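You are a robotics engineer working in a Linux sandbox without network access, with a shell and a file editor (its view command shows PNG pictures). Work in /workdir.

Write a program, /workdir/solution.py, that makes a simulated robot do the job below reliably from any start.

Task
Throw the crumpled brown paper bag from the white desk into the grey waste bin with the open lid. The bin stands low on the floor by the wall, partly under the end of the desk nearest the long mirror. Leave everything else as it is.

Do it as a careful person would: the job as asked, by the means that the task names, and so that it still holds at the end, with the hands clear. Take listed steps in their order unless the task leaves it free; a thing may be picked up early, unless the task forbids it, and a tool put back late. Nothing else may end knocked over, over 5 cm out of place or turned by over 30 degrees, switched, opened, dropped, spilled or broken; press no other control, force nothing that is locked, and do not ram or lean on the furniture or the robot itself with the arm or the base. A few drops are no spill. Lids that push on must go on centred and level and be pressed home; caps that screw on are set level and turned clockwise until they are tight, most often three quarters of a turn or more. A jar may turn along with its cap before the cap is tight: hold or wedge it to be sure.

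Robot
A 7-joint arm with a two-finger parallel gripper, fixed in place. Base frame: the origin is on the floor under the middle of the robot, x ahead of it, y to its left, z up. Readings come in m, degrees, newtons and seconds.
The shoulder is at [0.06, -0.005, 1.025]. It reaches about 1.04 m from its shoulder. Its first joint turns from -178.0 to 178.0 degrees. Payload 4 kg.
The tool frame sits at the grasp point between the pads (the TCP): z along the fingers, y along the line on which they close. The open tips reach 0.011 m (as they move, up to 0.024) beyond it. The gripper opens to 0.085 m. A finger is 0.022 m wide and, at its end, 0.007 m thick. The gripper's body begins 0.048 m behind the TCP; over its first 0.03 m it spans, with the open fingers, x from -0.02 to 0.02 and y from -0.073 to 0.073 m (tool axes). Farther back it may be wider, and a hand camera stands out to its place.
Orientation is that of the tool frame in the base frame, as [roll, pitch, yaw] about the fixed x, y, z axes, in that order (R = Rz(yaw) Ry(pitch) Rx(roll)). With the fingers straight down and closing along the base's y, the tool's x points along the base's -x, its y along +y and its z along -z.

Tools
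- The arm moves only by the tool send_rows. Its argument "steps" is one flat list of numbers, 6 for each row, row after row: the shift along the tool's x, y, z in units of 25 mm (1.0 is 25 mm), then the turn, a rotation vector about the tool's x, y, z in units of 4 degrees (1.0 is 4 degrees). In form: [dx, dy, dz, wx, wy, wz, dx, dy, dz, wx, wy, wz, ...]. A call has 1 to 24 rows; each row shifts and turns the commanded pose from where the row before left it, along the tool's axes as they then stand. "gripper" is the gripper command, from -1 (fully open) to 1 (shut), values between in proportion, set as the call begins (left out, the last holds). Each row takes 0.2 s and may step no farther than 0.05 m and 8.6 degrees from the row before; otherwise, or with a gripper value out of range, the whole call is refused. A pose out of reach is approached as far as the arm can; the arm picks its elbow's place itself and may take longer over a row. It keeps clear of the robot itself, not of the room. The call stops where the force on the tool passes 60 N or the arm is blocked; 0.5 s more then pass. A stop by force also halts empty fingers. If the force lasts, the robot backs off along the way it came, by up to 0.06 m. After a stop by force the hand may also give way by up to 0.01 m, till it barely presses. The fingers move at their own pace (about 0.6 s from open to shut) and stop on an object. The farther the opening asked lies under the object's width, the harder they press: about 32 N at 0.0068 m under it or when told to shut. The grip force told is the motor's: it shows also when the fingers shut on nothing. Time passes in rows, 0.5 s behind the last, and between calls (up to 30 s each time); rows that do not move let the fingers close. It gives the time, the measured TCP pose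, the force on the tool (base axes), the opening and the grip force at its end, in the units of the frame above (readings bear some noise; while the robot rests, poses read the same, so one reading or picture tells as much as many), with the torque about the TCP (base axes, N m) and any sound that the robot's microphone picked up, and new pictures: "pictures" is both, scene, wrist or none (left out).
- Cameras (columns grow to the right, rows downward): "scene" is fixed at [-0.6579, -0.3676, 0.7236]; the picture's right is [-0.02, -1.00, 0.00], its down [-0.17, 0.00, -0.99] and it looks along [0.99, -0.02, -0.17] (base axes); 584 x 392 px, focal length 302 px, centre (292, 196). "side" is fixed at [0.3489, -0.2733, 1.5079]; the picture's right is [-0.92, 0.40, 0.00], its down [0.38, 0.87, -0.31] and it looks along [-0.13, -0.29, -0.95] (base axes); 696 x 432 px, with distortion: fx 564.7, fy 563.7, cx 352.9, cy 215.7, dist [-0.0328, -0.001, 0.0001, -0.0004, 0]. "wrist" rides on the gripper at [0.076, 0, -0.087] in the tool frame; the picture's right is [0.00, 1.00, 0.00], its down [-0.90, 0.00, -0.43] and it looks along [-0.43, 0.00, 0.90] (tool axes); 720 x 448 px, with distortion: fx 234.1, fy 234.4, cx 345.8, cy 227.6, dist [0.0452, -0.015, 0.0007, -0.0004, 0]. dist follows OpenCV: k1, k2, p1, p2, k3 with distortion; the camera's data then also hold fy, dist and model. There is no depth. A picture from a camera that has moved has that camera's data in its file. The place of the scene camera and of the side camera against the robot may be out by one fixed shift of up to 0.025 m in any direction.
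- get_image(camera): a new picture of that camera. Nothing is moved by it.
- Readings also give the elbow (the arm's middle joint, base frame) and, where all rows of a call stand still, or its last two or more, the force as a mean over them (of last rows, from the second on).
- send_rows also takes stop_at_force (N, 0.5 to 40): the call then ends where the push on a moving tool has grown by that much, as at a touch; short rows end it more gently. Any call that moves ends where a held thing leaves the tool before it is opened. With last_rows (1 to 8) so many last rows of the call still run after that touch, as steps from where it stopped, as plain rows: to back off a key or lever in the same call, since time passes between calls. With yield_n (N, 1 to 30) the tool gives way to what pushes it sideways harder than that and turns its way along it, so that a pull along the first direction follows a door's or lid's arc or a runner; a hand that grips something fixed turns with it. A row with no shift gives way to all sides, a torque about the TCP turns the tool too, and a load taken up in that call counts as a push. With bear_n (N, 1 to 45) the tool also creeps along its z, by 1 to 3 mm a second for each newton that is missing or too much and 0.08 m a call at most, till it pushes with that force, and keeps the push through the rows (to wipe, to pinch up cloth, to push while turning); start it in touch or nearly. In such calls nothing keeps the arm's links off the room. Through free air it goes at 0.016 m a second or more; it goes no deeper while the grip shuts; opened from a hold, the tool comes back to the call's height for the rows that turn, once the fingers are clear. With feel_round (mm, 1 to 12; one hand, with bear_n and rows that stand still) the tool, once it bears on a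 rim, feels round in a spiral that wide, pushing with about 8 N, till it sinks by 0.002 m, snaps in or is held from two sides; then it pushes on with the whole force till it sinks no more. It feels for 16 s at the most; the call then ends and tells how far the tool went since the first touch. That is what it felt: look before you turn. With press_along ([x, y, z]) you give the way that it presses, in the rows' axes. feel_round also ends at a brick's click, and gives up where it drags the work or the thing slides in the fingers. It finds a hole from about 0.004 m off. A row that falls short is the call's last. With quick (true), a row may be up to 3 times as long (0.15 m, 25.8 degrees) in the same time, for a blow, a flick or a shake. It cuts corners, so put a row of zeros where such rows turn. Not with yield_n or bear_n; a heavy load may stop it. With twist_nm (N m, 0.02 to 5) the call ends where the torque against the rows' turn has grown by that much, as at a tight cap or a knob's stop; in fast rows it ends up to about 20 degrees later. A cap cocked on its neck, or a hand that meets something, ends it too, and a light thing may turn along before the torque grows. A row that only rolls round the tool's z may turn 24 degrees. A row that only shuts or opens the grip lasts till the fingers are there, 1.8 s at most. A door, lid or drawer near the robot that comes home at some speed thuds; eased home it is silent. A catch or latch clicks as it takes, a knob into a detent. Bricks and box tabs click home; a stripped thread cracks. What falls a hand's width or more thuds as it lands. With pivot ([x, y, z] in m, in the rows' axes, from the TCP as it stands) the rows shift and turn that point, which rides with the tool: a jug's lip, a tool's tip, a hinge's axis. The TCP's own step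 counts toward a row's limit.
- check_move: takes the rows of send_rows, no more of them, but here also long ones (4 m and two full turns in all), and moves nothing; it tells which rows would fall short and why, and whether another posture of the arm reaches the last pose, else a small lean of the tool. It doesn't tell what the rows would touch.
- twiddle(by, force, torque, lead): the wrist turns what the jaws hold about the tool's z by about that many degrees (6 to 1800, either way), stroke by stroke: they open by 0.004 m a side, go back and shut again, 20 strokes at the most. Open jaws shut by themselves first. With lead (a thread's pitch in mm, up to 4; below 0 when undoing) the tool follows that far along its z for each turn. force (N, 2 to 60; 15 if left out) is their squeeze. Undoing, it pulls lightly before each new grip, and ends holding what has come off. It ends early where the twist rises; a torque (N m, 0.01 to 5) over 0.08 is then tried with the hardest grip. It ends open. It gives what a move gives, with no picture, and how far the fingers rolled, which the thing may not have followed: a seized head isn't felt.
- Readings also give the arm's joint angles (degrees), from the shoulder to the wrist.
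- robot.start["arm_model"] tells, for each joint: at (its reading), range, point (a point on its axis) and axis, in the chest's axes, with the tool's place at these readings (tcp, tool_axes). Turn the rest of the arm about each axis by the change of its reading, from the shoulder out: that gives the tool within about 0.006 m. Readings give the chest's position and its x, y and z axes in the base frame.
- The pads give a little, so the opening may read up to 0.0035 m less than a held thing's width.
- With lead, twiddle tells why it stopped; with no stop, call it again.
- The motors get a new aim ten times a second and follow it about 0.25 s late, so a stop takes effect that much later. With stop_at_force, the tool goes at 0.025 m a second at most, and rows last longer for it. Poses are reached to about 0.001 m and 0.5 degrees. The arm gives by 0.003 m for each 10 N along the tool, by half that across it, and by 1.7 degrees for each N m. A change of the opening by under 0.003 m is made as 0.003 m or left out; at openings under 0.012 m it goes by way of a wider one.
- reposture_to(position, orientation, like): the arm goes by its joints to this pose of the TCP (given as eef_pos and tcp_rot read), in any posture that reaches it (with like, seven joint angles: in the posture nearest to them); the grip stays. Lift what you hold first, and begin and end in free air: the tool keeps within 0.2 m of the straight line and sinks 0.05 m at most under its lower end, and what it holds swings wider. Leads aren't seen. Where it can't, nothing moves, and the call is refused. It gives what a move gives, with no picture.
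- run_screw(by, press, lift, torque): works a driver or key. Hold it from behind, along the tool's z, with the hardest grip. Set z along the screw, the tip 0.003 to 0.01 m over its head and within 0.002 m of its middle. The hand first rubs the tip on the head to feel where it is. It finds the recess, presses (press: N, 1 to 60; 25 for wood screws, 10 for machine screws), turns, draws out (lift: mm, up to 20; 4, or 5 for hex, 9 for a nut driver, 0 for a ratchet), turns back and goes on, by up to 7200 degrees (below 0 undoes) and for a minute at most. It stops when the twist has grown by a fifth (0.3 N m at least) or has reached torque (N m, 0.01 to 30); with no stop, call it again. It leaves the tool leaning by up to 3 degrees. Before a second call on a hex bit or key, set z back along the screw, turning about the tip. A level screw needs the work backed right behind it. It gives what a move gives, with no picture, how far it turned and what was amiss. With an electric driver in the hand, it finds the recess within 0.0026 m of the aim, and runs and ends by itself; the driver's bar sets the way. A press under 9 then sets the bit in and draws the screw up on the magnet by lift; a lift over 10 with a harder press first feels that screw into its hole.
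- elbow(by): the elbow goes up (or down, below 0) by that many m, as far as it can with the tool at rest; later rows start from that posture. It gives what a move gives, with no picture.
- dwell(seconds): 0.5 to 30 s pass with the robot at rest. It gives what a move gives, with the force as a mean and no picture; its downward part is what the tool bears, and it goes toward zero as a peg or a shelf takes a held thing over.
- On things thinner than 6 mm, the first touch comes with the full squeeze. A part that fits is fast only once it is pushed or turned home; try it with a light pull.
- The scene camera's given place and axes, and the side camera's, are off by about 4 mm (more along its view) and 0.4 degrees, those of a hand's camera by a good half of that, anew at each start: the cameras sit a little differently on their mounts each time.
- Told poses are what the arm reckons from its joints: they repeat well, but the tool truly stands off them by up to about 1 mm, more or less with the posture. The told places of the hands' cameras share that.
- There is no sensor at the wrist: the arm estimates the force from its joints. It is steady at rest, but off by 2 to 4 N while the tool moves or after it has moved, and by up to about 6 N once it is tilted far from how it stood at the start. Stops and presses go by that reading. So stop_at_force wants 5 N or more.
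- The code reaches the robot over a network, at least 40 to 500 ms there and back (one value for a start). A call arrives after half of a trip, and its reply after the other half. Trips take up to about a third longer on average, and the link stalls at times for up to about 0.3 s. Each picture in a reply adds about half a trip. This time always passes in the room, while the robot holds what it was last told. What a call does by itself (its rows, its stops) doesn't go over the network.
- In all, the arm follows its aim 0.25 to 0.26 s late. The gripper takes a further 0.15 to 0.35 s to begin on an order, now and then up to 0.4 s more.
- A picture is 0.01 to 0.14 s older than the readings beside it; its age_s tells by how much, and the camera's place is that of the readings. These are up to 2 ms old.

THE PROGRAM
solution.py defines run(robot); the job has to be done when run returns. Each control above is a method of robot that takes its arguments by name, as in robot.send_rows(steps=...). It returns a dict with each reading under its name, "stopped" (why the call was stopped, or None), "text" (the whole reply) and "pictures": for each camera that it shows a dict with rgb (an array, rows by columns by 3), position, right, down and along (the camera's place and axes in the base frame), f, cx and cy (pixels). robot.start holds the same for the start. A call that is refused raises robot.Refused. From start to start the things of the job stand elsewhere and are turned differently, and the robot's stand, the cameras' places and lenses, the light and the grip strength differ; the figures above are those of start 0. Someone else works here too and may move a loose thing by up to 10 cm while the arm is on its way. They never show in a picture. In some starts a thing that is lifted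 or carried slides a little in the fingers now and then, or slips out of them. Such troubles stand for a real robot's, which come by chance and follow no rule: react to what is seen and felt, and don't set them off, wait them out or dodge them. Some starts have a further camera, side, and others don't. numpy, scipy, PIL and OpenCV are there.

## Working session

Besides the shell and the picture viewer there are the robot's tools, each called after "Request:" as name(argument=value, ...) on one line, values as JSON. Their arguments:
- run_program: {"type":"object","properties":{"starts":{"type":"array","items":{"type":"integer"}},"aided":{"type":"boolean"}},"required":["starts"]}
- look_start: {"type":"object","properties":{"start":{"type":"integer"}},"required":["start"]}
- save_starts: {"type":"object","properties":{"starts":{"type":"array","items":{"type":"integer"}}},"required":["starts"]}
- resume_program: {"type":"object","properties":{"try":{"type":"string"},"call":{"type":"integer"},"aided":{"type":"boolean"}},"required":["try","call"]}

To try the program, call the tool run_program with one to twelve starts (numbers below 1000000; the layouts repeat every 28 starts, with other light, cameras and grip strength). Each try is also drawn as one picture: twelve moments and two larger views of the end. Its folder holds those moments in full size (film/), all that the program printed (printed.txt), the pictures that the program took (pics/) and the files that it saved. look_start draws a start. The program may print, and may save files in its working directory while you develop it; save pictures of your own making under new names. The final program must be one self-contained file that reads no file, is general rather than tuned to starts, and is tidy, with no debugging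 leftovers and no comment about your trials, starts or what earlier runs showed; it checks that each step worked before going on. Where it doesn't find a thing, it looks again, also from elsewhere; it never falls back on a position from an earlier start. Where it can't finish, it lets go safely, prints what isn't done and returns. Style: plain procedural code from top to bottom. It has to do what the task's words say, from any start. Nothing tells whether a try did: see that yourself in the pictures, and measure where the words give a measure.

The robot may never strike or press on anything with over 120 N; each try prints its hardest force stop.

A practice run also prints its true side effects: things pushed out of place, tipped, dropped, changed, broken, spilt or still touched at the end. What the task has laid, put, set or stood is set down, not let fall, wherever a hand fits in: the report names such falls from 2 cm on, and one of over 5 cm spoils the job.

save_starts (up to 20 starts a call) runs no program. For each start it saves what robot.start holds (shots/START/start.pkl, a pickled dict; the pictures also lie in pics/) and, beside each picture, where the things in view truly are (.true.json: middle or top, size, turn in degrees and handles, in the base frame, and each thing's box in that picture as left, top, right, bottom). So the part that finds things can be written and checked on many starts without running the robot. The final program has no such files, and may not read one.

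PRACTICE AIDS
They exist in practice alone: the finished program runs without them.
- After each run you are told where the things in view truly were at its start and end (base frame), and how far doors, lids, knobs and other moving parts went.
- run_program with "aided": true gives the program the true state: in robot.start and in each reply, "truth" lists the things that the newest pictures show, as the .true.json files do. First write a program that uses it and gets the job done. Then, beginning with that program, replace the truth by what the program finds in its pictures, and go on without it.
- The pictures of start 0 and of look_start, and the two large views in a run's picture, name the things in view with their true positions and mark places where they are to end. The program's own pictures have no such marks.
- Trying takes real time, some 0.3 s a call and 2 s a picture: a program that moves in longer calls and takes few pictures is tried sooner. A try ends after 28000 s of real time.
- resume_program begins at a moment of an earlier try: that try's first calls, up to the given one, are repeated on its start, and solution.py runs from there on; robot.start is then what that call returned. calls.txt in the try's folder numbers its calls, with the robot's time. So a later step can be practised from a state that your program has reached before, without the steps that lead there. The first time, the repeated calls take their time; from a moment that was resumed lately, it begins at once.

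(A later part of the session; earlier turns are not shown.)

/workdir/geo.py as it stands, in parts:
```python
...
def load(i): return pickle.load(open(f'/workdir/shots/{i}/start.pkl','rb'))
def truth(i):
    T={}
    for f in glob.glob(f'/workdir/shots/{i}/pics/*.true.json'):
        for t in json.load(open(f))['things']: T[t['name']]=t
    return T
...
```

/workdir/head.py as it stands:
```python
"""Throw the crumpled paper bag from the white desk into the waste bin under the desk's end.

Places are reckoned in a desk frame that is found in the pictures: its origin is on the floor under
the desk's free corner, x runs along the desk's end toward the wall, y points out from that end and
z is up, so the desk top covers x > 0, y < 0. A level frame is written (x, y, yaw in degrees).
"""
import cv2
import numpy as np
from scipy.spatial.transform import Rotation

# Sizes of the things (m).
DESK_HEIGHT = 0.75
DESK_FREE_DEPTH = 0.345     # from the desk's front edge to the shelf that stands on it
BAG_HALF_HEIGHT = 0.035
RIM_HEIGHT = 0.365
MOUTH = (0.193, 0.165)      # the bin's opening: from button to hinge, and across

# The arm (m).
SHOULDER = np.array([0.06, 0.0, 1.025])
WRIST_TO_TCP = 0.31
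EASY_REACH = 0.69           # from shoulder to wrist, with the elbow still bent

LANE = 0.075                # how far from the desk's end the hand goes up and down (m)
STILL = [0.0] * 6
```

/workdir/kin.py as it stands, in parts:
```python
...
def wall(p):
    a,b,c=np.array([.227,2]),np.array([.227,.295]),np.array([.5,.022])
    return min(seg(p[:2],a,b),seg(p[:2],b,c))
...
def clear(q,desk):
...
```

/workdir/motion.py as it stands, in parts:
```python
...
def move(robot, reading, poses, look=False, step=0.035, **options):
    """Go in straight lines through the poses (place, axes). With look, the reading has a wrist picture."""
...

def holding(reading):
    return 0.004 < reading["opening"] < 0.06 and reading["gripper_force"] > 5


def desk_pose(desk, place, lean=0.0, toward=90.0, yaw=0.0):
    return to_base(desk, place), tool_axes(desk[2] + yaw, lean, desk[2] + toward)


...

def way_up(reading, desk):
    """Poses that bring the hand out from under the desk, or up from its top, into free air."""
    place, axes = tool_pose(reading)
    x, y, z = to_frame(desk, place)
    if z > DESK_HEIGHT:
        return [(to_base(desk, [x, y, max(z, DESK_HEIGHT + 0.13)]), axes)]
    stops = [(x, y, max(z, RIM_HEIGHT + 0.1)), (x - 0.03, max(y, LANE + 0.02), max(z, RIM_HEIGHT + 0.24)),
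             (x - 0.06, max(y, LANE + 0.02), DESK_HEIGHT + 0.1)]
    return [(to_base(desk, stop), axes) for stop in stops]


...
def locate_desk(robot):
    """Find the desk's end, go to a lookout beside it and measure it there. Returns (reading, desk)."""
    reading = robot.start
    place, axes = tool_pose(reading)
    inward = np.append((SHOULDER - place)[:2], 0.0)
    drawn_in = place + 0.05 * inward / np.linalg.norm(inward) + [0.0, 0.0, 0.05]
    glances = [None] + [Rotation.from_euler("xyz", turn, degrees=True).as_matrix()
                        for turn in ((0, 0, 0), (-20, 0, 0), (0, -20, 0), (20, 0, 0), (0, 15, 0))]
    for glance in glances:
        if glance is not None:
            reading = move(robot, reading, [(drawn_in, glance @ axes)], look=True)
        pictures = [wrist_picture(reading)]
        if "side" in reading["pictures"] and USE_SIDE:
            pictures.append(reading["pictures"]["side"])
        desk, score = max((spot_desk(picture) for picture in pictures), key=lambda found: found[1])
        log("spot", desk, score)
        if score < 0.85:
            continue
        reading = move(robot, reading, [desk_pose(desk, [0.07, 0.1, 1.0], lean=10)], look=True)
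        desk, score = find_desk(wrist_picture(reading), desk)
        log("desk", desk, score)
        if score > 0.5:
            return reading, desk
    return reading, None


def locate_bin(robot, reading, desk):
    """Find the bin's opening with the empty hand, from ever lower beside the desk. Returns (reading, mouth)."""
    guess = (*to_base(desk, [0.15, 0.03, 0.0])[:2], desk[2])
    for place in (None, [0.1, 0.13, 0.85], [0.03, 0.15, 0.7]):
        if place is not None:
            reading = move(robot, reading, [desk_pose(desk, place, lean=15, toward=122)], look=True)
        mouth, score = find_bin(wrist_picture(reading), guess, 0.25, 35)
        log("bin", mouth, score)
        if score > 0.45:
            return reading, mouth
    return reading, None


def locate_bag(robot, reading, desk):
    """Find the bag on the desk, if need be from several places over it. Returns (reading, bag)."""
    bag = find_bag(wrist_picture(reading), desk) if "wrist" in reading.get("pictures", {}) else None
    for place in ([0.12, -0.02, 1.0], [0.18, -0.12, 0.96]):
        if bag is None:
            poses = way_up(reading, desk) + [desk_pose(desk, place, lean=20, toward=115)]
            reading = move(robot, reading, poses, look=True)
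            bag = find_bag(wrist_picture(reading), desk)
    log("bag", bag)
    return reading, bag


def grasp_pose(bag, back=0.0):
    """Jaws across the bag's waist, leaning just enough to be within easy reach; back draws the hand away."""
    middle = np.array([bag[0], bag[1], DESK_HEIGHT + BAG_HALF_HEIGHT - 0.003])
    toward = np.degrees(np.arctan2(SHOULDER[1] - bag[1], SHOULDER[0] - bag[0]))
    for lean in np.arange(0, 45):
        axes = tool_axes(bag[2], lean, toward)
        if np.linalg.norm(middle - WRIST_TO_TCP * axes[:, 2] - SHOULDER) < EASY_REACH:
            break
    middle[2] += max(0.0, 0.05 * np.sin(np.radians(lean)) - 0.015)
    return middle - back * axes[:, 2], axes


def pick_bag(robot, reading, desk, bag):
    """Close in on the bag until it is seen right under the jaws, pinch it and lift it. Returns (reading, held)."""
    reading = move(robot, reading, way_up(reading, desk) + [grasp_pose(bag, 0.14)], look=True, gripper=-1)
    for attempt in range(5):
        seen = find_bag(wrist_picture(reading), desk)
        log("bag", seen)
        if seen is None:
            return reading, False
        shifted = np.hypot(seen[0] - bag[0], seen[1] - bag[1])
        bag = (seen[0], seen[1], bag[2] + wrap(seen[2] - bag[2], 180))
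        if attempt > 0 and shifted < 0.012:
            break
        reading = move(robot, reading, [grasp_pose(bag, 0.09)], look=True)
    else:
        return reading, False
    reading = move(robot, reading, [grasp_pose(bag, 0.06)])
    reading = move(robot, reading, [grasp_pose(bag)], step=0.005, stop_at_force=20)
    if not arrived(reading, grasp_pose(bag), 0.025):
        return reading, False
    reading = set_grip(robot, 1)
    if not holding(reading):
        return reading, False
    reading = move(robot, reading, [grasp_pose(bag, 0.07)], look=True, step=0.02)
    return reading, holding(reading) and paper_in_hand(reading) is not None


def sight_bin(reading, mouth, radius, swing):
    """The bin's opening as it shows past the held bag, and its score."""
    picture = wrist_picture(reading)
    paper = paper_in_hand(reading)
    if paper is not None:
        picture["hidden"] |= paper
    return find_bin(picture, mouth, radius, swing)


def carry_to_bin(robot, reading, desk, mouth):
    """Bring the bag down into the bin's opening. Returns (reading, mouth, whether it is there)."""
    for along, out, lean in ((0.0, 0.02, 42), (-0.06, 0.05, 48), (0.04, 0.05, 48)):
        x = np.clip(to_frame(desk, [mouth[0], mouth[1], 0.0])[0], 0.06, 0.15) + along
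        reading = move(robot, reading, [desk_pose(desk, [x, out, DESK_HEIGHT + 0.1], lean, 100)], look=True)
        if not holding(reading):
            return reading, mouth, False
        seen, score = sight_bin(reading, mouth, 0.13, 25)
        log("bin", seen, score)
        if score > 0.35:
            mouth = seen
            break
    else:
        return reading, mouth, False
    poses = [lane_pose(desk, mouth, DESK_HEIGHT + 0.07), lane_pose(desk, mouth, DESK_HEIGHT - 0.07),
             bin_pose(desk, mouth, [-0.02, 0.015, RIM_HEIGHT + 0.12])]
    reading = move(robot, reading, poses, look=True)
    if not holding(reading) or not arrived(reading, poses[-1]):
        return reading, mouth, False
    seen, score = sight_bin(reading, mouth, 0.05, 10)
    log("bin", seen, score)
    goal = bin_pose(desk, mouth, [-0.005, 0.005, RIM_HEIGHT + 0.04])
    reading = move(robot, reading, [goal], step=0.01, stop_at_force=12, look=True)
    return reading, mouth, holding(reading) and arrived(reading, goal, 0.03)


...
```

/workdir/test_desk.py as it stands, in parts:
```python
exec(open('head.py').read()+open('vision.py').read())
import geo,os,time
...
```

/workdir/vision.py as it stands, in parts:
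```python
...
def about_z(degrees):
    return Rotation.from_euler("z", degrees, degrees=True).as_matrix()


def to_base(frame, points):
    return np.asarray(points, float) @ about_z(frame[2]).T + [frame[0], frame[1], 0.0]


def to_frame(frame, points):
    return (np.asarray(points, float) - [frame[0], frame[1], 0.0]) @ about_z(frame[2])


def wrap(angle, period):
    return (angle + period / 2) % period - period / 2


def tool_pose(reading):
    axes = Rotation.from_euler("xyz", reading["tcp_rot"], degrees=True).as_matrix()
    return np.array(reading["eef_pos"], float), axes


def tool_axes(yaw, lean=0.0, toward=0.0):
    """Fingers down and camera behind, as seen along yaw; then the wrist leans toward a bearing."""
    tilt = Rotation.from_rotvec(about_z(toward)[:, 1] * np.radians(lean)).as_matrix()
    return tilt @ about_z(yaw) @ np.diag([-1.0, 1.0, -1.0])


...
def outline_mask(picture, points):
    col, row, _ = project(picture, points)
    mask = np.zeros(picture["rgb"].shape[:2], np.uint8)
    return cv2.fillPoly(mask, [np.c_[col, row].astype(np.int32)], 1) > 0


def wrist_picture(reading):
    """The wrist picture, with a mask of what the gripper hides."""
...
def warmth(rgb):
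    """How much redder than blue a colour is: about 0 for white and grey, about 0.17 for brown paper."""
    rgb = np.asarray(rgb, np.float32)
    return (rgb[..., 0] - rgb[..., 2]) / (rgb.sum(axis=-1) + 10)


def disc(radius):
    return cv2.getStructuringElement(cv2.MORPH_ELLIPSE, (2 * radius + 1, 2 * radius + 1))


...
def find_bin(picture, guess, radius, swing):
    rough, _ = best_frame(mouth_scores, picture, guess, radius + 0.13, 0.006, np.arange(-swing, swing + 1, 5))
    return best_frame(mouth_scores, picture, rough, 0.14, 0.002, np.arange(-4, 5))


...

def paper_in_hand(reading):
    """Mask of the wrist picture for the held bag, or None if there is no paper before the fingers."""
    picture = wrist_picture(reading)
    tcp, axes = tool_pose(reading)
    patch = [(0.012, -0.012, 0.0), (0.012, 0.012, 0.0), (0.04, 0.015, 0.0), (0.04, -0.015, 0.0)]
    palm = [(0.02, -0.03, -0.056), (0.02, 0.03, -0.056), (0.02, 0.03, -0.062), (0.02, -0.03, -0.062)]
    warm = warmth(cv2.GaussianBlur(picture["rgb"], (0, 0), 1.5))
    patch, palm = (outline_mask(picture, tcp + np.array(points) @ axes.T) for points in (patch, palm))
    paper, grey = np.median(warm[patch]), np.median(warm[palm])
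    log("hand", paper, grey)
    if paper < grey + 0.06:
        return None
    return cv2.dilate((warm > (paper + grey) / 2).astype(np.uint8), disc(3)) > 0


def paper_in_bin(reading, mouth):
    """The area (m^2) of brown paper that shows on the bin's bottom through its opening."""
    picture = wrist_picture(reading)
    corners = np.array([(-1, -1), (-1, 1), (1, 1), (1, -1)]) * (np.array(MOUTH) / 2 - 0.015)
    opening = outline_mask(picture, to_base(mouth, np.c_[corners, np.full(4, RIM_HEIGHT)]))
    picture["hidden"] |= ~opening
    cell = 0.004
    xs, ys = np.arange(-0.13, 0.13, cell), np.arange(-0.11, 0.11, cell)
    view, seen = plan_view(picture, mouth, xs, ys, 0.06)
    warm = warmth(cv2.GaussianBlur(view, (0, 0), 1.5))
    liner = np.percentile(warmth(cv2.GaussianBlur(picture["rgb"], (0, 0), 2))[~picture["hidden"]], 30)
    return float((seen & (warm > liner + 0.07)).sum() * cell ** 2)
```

```bash
cd /workdir; python3 - <<'E'
import re
v=open('vision.py').read()
a=v.index('def paper_in_hand');b=v.index('def paper_in_bin')
v=v[:a]+'''def picture_past_bag(reading):
    """The wrist picture, with the held bag added to what is hidden."""
    picture = wrist_picture(reading)
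    tcp, axes = tool_pose(reading)
    patch = np.array([(0.012, -0.012, 0.0), (0.012, 0.012, 0.0), (0.04, 0.015, 0.0), (0.04, -0.015, 0.0)])
    warm = warmth(cv2.GaussianBlur(picture["rgb"], (0, 0), 1.5))
    paper = warm > np.median(warm[outline_mask(picture, tcp + patch @ axes.T)]) - 0.035
    paper = cv2.morphologyEx(paper.astype(np.uint8), cv2.MORPH_OPEN, disc(3))
    picture["hidden"] |= cv2.dilate(paper, disc(5)) > 0
    return picture


'''+v[b:]
open('vision.py','w').write(v)
m=open('motion.py').read()
a=m.index('def desk_pose');b=m.index('def way_up')
m=m[:a]+'''def bearing(start, end):
    return float(np.degrees(np.arctan2(end[1] - start[1], end[0] - start[0])))


def lean_bearing(desk, place):
    """Leaning toward the shoulder keeps the arm in one upright plane, between the desk and the wall."""
    return desk[2] + np.clip(wrap(bearing(place, SHOULDER) - desk[2], 360), 100, 140)


def desk_pose(desk, place, lean, yaw=0.0):
    place = to_base(desk, place)
    return place, tool_axes(desk[2] + yaw, lean, lean_bearing(desk, place))


def bin_pose(desk, mouth, place):
    """A pose at the bin, with the bag's length along the opening."""
    place = to_base(mouth, place)
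    return place, tool_axes(mouth[2], 30.0, lean_bearing(desk, place))


def lane_pose(desk, mouth, z):
    """A pose over the part of the bin that is clear of the desk."""
    x, y, _ = to_frame(desk, to_base(mouth, [-0.025, 0.0, 0.0]))
    return desk_pose(desk, [x, max(y, LANE), z], 30.0, mouth[2] - desk[2])


def raise_elbow(robot, reading, desk):
    """Draw the hand in and face the desk's end with the elbow on top, where it is clear of the wall."""
    facing = bearing(SHOULDER, to_base(desk, LOOKOUT))
    place = about_z(facing) @ [0.34, 0.0, 1.0] + SHOULDER * [1, 1, 0]
    axes = tool_axes(desk[2])
    posture = [facing, 10.0, 0.0, 105.0, 0.0, 65.0, float(wrap(desk[2] - facing - 180, 360))]
    for _ in range(2):
        try:
            reading = robot.reposture_to(position=place.tolist(), like=posture,
                                         orientation=Rotation.from_matrix(axes).as_euler("xyz", degrees=True).tolist())
            show(reading)
            return reading
        except robot.Refused as e:
            log("refused", e)
            reading = move(robot, reading, [(place, axes)])
    return reading


'''+m[b:]
m=m.replace('''        reading = move(robot, reading, [desk_pose(desk, [0.07, 0.1, 1.0], lean=10)], look=True)
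''','''        reading = raise_elbow(robot, reading, desk)
        reading = move(robot, reading, [desk_pose(desk, LOOKOUT, 10)], look=True)
''')
m=m.replace('desk_pose(desk, place, lean=15, toward=122)','desk_pose(desk, place, 15)').replace('desk_pose(desk, place, lean=20, toward=115)','desk_pose(desk, place, 20)')
m=m.replace('toward = np.degrees(np.arctan2(SHOULDER[1] - bag[1], SHOULDER[0] - bag[0]))','toward = bearing(bag, SHOULDER)')
m=m.replace('holding(reading) and paper_in_hand(reading) is not None','holding(reading)')
a=m.index('def sight_bin');b=m.index('def carry_to_bin')
m=m[:a]+m[b:]
m=m.replace('sight_bin(reading, ','find_bin(picture_past_bag(reading), ')
m=m.replace('''        reading = move(robot, reading, [desk_pose(desk, [x, out, DESK_HEIGHT + 0.1], lean, 100)], look=True)
''','''        place = to_base(desk, [x, out, DESK_HEIGHT + 0.1])
        toward = lean_bearing(desk, place)
        reading = move(robot, reading, [(place, tool_axes(toward - 100, lean, toward))], look=True)
''')
open('motion.py','w').write(m)
h=open('head.py').read()
h=h.replace('LANE = 0.075 ','LOOKOUT = (0.08, 0.1, 1.0)  # in the desk frame: the hand camera sees desk, bag and bin from here\nLANE = 0.068 ')
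open('head.py','w').write(h)
E
cat > debug.py <<'E'


USE_SIDE = False
import pickle as _pk
_LOG = []
def _w(*a):
    with open('log.txt', 'a') as f: print(*a, file=f)
def log(*a):
    _w(*[np.round(x, 3).tolist() if isinstance(x, (tuple, float, np.floating)) and np.ndim(x[0] if isinstance(x, tuple) else x) == 0 else x for x in a])
def show(r):
    T = r.get('truth') or []
    T = T['things'] if isinstance(T, dict) else T
    T = [t.get('centre') or t.get('top') for t in T if t['name'] in ('crumpled paper bag', 'grey waste bin')]
    _w('  t', r['clock'], r['eef_pos'], 'F', r['contact_force'], 'op', r['opening'], r['gripper_force'], 'q', np.round(r['joint angles']).astype(int).tolist(), T or '', r['stopped'] or '', [l for l in r['text'].split('\n') if 'reach' in l or 'sound' in l or 'hear' in l] or '')
    _LOG.append({k: (v if k != 'pictures' else {c: p for c, p in v.items() if c == 'wrist'}) for k, v in r.items()})
    _pk.dump(_LOG, open('log.pkl', 'wb'))
E
cat head.py vision.py motion.py debug.py > solution.py
cat > ana.py <<'E'
import sys,glob,pickle,re,numpy as np,kin,geo
from scipy.spatial.transform import Rotation as Rot
def tdesk(i):
    T=geo.truth(i%28);th=T['grey waste bin']['yaw']+90
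    c=np.array(T['crumpled paper bag']['centre'])+Rot.from_euler('z',th,degrees=True).apply([-0.135,0.155,0])
    return np.array([c[0],c[1],th])
for d in sorted(glob.glob(f'runs/{sys.argv[1]}_start*')):
    i=int(d.split('start')[1]);L=pickle.load(open(d+'/log.pkl','rb'));t=tdesk(i)
    cs=[kin.clear(r['joint angles'],t) for r in L]
    txt=open(d+'/log.txt').read().split('\n')
    print(i,'n',len(L),'wall %.3f %s'%min(c[0] for c in cs),'desk %.3f %s'%min(c[1] for c,r in zip(cs,L) if not 0.76<r['eef_pos'][2]<0.8),'q3',int(min(r['joint angles'][2] for r in L)),int(max(r['joint angles'][2] for r in L)),'Fmax %.0f'%max(np.linalg.norm(r['contact_force']) for r in L),
      '|',' '.join(l.split()[0]+':'+l.split(' ((')[0].split()[-1] for l in txt if re.match('spot|desk|bin|inbin|held|there|refused',l)),[r['stopped'] for r in L if r['stopped']] or '', 'REACH' if any('reach' in l for l in txt) else '')
E
```

```text
(no output)
```

Request:
run_program(starts=[2,24,27,36,58,10,16,64], aided=true)

```text
start 2: the program ran to its end; ended at 39 s after 14 calls; force stops 0; side effects: none; picture: runs/007_start2/film.png
truly, at the start (base frame, m): crumpled paper bag middle [0.398, -0.659, 0.783]; grey waste bin top [0.401, -0.501, 0.009], turned -90.0 degrees
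truly, at the end (base frame, m): crumpled paper bag middle [0.421, -0.541, 0.048]; grey waste bin top [0.401, -0.501, 0.009], turned -90.0 degrees; green game counter middle [0.612, -0.628, 0.95], turned -128.0 degrees; red game counter middle [0.62, -0.636, 0.914], turned -89.0 degrees; pink game counter middle [0.622, -0.629, 0.938], turned -82.0 degrees; yellow game counter middle [0.617, -0.64, 0.93], turned -88.0 degrees; pink game counter middle [0.629, -0.627, 0.924], turned -83.0 degrees; black ballpoint pen middle [0.647, -0.57, 0.968], turned -90.0 degrees; orange game counter middle [0.633, -0.629, 0.907], turned -90.0 degrees; purple game counter middle [0.617, -0.647, 0.943], turned -77.0 degrees; yellow game counter middle [0.634, -0.623, 0.946], turned -82.0 degrees; orange pencil middle [0.652, -0.553, 0.995], turned -90.0 degrees; blue ballpoint pen middle [0.648, -0.584, 0.974], turned -90.0 degrees; black ballpoint pen middle [0.636, -0.638, 0.788], turned -91.0 degrees; green game counter middle [0.64, -0.626, 0.934], turned -83.0 degrees; clear plastic cup middle [0.633, -0.641, 0.95], turned -90.0 degrees
truly, parts that move: bin lid turns from 0 (shut) to 92 (open) degrees: 92 at the start, 92 to 92 on the way, 92 at the end; bin button slides from 0 (shut) to 5 (open) mm: -0 at the start, -0 to -0 on the way, -0 at the end

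start 24: the program ran to its end; ended at 45 s after 14 calls; force stops 0; side effects: none; picture: runs/007_start24/film.png
truly, at the start (base frame, m): crumpled paper bag middle [0.398, -0.609, 0.783]; grey waste bin top [0.443, -0.451, 0.009], turned -90.0 degrees
truly, at the end (base frame, m): crumpled paper bag middle [0.438, -0.474, 0.047]; grey waste bin top [0.443, -0.451, 0.009], turned -90.0 degrees; green game counter middle [0.612, -0.578, 0.95], turned -128.0 degrees; red game counter middle [0.62, -0.586, 0.914], turned -89.0 degrees; black ballpoint pen middle [0.647, -0.52, 0.968], turned -90.0 degrees; pink game counter middle [0.622, -0.579, 0.938], turned -82.0 degrees; pink game counter middle [0.629, -0.577, 0.924], turned -83.0 degrees; yellow game counter middle [0.617, -0.59, 0.93], turned -88.0 degrees; orange game counter middle [0.633, -0.579, 0.907], turned -90.0 degrees; orange pencil middle [0.652, -0.503, 0.995], turned -90.0 degrees; blue ballpoint pen middle [0.648, -0.534, 0.974], turned -90.0 degrees; purple game counter middle [0.616, -0.597, 0.943], turned -77.0 degrees; yellow game counter middle [0.634, -0.573, 0.946], turned -82.0 degrees; black ballpoint pen middle [0.636, -0.588, 0.788], turned -91.0 degrees; green game counter middle [0.64, -0.576, 0.934], turned -83.0 degrees; orange game counter middle [0.643, -0.582, 0.918], turned -87.0 degrees
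truly, parts that move: bin lid turns from 0 (shut) to 92 (open) degrees: 92 at the start, 92 to 92 on the way, 92 at the end; bin button slides from 0 (shut) to 5 (open) mm: -0 at the start, -0 to -0 on the way, -0 at the end

start 27: the program ran to its end; ended at 36 s after 14 calls; force stops 0; side effects: none; picture: runs/007_start27/film.png
truly, at the start (base frame, m): crumpled paper bag middle [0.298, -0.659, 0.783]; grey waste bin top [0.388, -0.501, 0.009], turned -90.0 degrees
truly, at the end (base frame, m): crumpled paper bag middle [0.425, -0.522, 0.064]; grey waste bin top [0.388, -0.501, 0.009], turned -90.0 degrees; black ballpoint pen middle [0.547, -0.57, 0.968], turned -90.0 degrees; green game counter middle [0.512, -0.628, 0.95], turned -128.0 degrees; red game counter middle [0.52, -0.636, 0.914], turned -89.0 degrees; pink game counter middle [0.522, -0.629, 0.938], turned -82.0 degrees; orange game counter middle [0.533, -0.629, 0.907], turned -90.0 degrees; orange pencil middle [0.552, -0.553, 0.995], turned -90.0 degrees; blue ballpoint pen middle [0.548, -0.584, 0.974], turned -90.0 degrees; yellow game counter middle [0.534, -0.623, 0.946], turned -82.0 degrees; pen cup middle [0.57, -0.573, 0.954], turned -90.0 degrees; black ballpoint pen middle [0.536, -0.638, 0.788], turned -91.0 degrees; yellow highlighter middle [0.571, -0.557, 0.979], turned -90.0 degrees; clear plastic cup middle [0.533, -0.641, 0.95], turned -90.0 degrees; red ballpoint pen middle [0.555, -0.635, 0.788], turned -86.0 degrees; crayon box middle [0.541, -0.645, 0.769], turned -88.0 degrees
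truly, parts that move: lower pink drawer slides from 0 (shut) to 90 (open) mm: 0 at the start, 0 to 0 on the way, 0 at the end; bin lid turns from 0 (shut) to 92 (open) degrees: 92 at the start, 92 to 92 on the way, 92 at the end; bin button slides from 0 (shut) to 5 (open) mm: -0 at the start, -0 to -0 on the way, -0 at the end

start 36: the program ran to its end; ended at 52 s after 15 calls; force stops 0; side effects: none; picture: runs/007_start36/film.png
truly, at the start (base frame, m): crumpled paper bag middle [0.782, -0.078, 0.783]; grey waste bin top [0.678, 0.04, 0.009], turned -45.0 degrees; orange pencil middle [0.888, 0.176, 0.995], turned -45.0 degrees; black ballpoint pen middle [0.895, 0.161, 0.968], turned -45.0 degrees; green game counter middle [0.913, 0.095, 0.95], turned -83.0 degrees; blue ballpoint pen middle [0.907, 0.151, 0.974], turned -45.0 degrees
truly, at the end (base frame, m): crumpled paper bag middle [0.648, 0.038, 0.041]; grey waste bin top [0.678, 0.04, 0.009], turned -45.0 degrees; green game counter middle [0.913, 0.095, 0.95], turned -83.0 degrees; red game counter middle [0.924, 0.095, 0.914], turned -44.0 degrees; black ballpoint pen middle [0.895, 0.161, 0.968], turned -45.0 degrees; pink game counter middle [0.92, 0.101, 0.938], turned -37.0 degrees; yellow game counter middle [0.924, 0.09, 0.93], turned -43.0 degrees; pink game counter middle [0.924, 0.107, 0.924], turned -38.0 degrees; orange game counter middle [0.928, 0.109, 0.907], turned -45.0 degrees; orange pencil middle [0.888, 0.176, 0.995], turned -45.0 degrees; purple game counter middle [0.929, 0.085, 0.943], turned -32.0 degrees; yellow game counter middle [0.925, 0.114, 0.946], turned -37.0 degrees; blue ballpoint pen middle [0.907, 0.151, 0.974], turned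 -45.0 degrees; black ballpoint pen middle [0.936, 0.104, 0.788], turned -46.0 degrees; green game counter middle [0.931, 0.116, 0.934], turned -38.0 degrees; orange game counter middle [0.937, 0.114, 0.918], turned -42.0 degrees
truly, parts that move: bin lid turns from 0 (shut) to 92 (open) degrees: 92 at the start, 92 to 92 on the way, 92 at the end; bin button slides from 0 (shut) to 5 (open) mm: -0 at the start, -0 to -0 on the way, -0 at the end

start 58: the program ran to its end; ended at 38 s after 14 calls; force stops 0; side effects: none; picture: runs/007_start58/film.png
truly, at the start (base frame, m): crumpled paper bag middle [0.398, -0.659, 0.783]; grey waste bin top [0.401, -0.501, 0.009], turned -90.0 degrees; orange pencil middle [0.652, -0.553, 0.995], turned -90.0 degrees; black ballpoint pen middle [0.647, -0.57, 0.968], turned -90.0 degrees
truly, at the end (base frame, m): crumpled paper bag middle [0.36, -0.522, 0.054]; grey waste bin top [0.401, -0.501, 0.009], turned -90.0 degrees; green game counter middle [0.612, -0.628, 0.95], turned -128.0 degrees; black ballpoint pen middle [0.647, -0.57, 0.968], turned -90.0 degrees; purple game counter middle [0.617, -0.647, 0.943], turned -77.0 degrees; blue ballpoint pen middle [0.648, -0.584, 0.974], turned -90.0 degrees; black ballpoint pen middle [0.636, -0.638, 0.788], turned -91.0 degrees; pen cup middle [0.67, -0.573, 0.954], turned -90.0 degrees; clear plastic cup middle [0.633, -0.641, 0.95], turned -90.0 degrees; crayon box middle [0.641, -0.645, 0.769], turned -88.0 degrees; red ballpoint pen middle [0.655, -0.635, 0.788], turned -86.0 degrees; pink game counter middle [0.632, -0.66, 0.949], turned -82.0 degrees; black ballpoint pen middle [0.664, -0.597, 0.979], turned -90.0 degrees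; blue card case middle [0.646, -0.695, 0.916], turned -88.0 degrees; blue pencil tray middle [0.672, -0.657, 0.778], turned -88.0 degrees; bin lid middle [0.507, -0.501, 0.462], turned to 92.0 degrees (shut 0.0, open 92.0)
truly, parts that move: lower pink drawer slides from 0 (shut) to 90 (open) mm: 0 at the start, 0 to 0 on the way, 0 at the end; upper pink drawer slides from 0 (shut) to 90 (open) mm: 0 at the start, 0 to 0 on the way, 0 at the end; bin lid turns from 0 (shut) to 92 (open) degrees: 92 at the start, 92 to 92 on the way, 92 at the end; bin button slides from 0 (shut) to 5 (open) mm: -0 at the start, -0 to -0 on the way, -0 at the end

start 10: the program ran to its end; ended at 44 s after 14 calls; force stops 0; side effects: none; picture: runs/007_start10/film.png
truly, at the start (base frame, m): crumpled paper bag middle [0.298, -0.659, 0.783]; grey waste bin top [0.337, -0.501, 0.009], turned -90.0 degrees
truly, at the end (base frame, m): crumpled paper bag middle [0.3, -0.521, 0.046]; grey waste bin top [0.337, -0.501, 0.009], turned -90.0 degrees; green game counter middle [0.512, -0.628, 0.95], turned -128.0 degrees; black ballpoint pen middle [0.547, -0.57, 0.968], turned -90.0 degrees; pink game counter middle [0.522, -0.629, 0.938], turned -82.0 degrees; yellow game counter middle [0.517, -0.64, 0.93], turned -88.0 degrees; orange pencil middle [0.552, -0.553, 0.995], turned -90.0 degrees; purple game counter middle [0.516, -0.647, 0.943], turned -77.0 degrees; yellow game counter middle [0.534, -0.623, 0.946], turned -82.0 degrees; blue ballpoint pen middle [0.548, -0.584, 0.974], turned -90.0 degrees; black ballpoint pen middle [0.536, -0.638, 0.788], turned -91.0 degrees; pen cup middle [0.57, -0.573, 0.954], turned -90.0 degrees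; clear plastic cup middle [0.533, -0.642, 0.95], turned -90.0 degrees; yellow highlighter middle [0.57, -0.557, 0.979], turned -90.0 degrees; pink game counter middle [0.53, -0.658, 0.932], turned -82.0 degrees; crayon box middle [0.541, -0.645, 0.769], turned -89.0 degrees
truly, parts that move: lower pink drawer slides from 0 (shut) to 90 (open) mm: 0 at the start, 0 to 0 on the way, 0 at the end; upper pink drawer slides from 0 (shut) to 90 (open) mm: 0 at the start, 0 to 0 on the way, 0 at the end; bin lid turns from 0 (shut) to 92 (open) degrees: 92 at the start, 92 to 92 on the way, 92 at the end; bin button slides from 0 (shut) to 5 (open) mm: -0 at the start, -0 to -0 on the way, -0 at the end

start 16: the program ran to its end; ended at 40 s after 14 calls; force stops 0; side effects: none; picture: runs/007_start16/film.png
truly, at the start (base frame, m): crumpled paper bag middle [0.398, -0.609, 0.783]; grey waste bin top [0.402, -0.451, 0.009], turned -90.0 degrees
truly, at the end (base frame, m): crumpled paper bag middle [0.423, -0.417, 0.039]; grey waste bin top [0.401, -0.451, 0.009], turned -90.0 degrees; green game counter middle [0.612, -0.578, 0.95], turned -128.0 degrees; black ballpoint pen middle [0.647, -0.52, 0.968], turned -90.0 degrees; orange pencil middle [0.652, -0.503, 0.995], turned -90.0 degrees; blue ballpoint pen middle [0.648, -0.534, 0.974], turned -90.0 degrees; black ballpoint pen middle [0.636, -0.588, 0.788], turned -91.0 degrees; clear plastic cup middle [0.633, -0.591, 0.95], turned -90.0 degrees; pen cup middle [0.67, -0.523, 0.954], turned -90.0 degrees; yellow highlighter middle [0.671, -0.507, 0.979], turned -90.0 degrees; crayon box middle [0.641, -0.595, 0.769], turned -88.0 degrees; red ballpoint pen middle [0.655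, -0.585, 0.788], turned -86.0 degrees; pink game counter middle [0.632, -0.61, 0.949], turned -82.0 degrees; black ballpoint pen middle [0.664, -0.547, 0.979], turned -90.0 degrees; blue card case middle [0.644, -0.645, 0.905], turned -90.0 degrees; blue card case middle [0.646, -0.645, 0.916], turned -88.0 degrees
truly, parts that move: lower pink drawer slides from 0 (shut) to 90 (open) mm: 0 at the start, 0 to 0 on the way, 0 at the end; upper pink drawer slides from 0 (shut) to 90 (open) mm: 0 at the start, 0 to 0 on the way, 0 at the end; bin lid turns from 0 (shut) to 92 (open) degrees: 92 at the start, 92 to 92 on the way, 92 at the end; bin button slides from 0 (shut) to 5 (open) mm: -0 at the start, -0 to -0 on the way, -0 at the end

start 64: the program ran to its end; ended at 52 s after 15 calls; force stops 0; side effects: none; picture: runs/007_start64/film.png
truly, at the start (base frame, m): crumpled paper bag middle [0.783, -0.078, 0.783]; grey waste bin top [0.678, 0.041, 0.009], turned -45.0 degrees
truly, at the end (base frame, m): crumpled paper bag middle [0.684, 0.063, 0.039]; grey waste bin top [0.678, 0.041, 0.009], turned -45.0 degrees; green game counter middle [0.913, 0.095, 0.95], turned -83.0 degrees; red game counter middle [0.924, 0.095, 0.914], turned -44.0 degrees; black ballpoint pen middle [0.895, 0.161, 0.968], turned -45.0 degrees; orange game counter middle [0.928, 0.109, 0.907], turned -45.0 degrees; orange pencil middle [0.887, 0.176, 0.995], turned -45.0 degrees; blue ballpoint pen middle [0.907, 0.152, 0.974], turned -45.0 degrees; black ballpoint pen middle [0.936, 0.105, 0.788], turned -46.0 degrees; pen cup middle [0.914, 0.175, 0.954], turned -45.0 degrees; clear plastic cup middle [0.936, 0.1, 0.95], turned -45.0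 degrees; yellow highlighter middle [0.903, 0.187, 0.979], turned -45.0 degrees; crayon box middle [0.945, 0.104, 0.769], turned -43.0 degrees; red ballpoint pen middle [0.947, 0.12, 0.788], turned -41.0 degrees; black ballpoint pen middle [0.927, 0.154, 0.979], turned -45.0 degrees; green highlighter middle [0.918, 0.191, 0.974], turned -45.0 degrees
truly, parts that move: bin lid turns from 0 (shut) to 92 (open) degrees: 92 at the start, 92 to 92 on the way, 92 at the end; bin button slides from 0 (shut) to 5 (open) mm: -0 at the start, -0 to -0 on the way, -0 at the end
```

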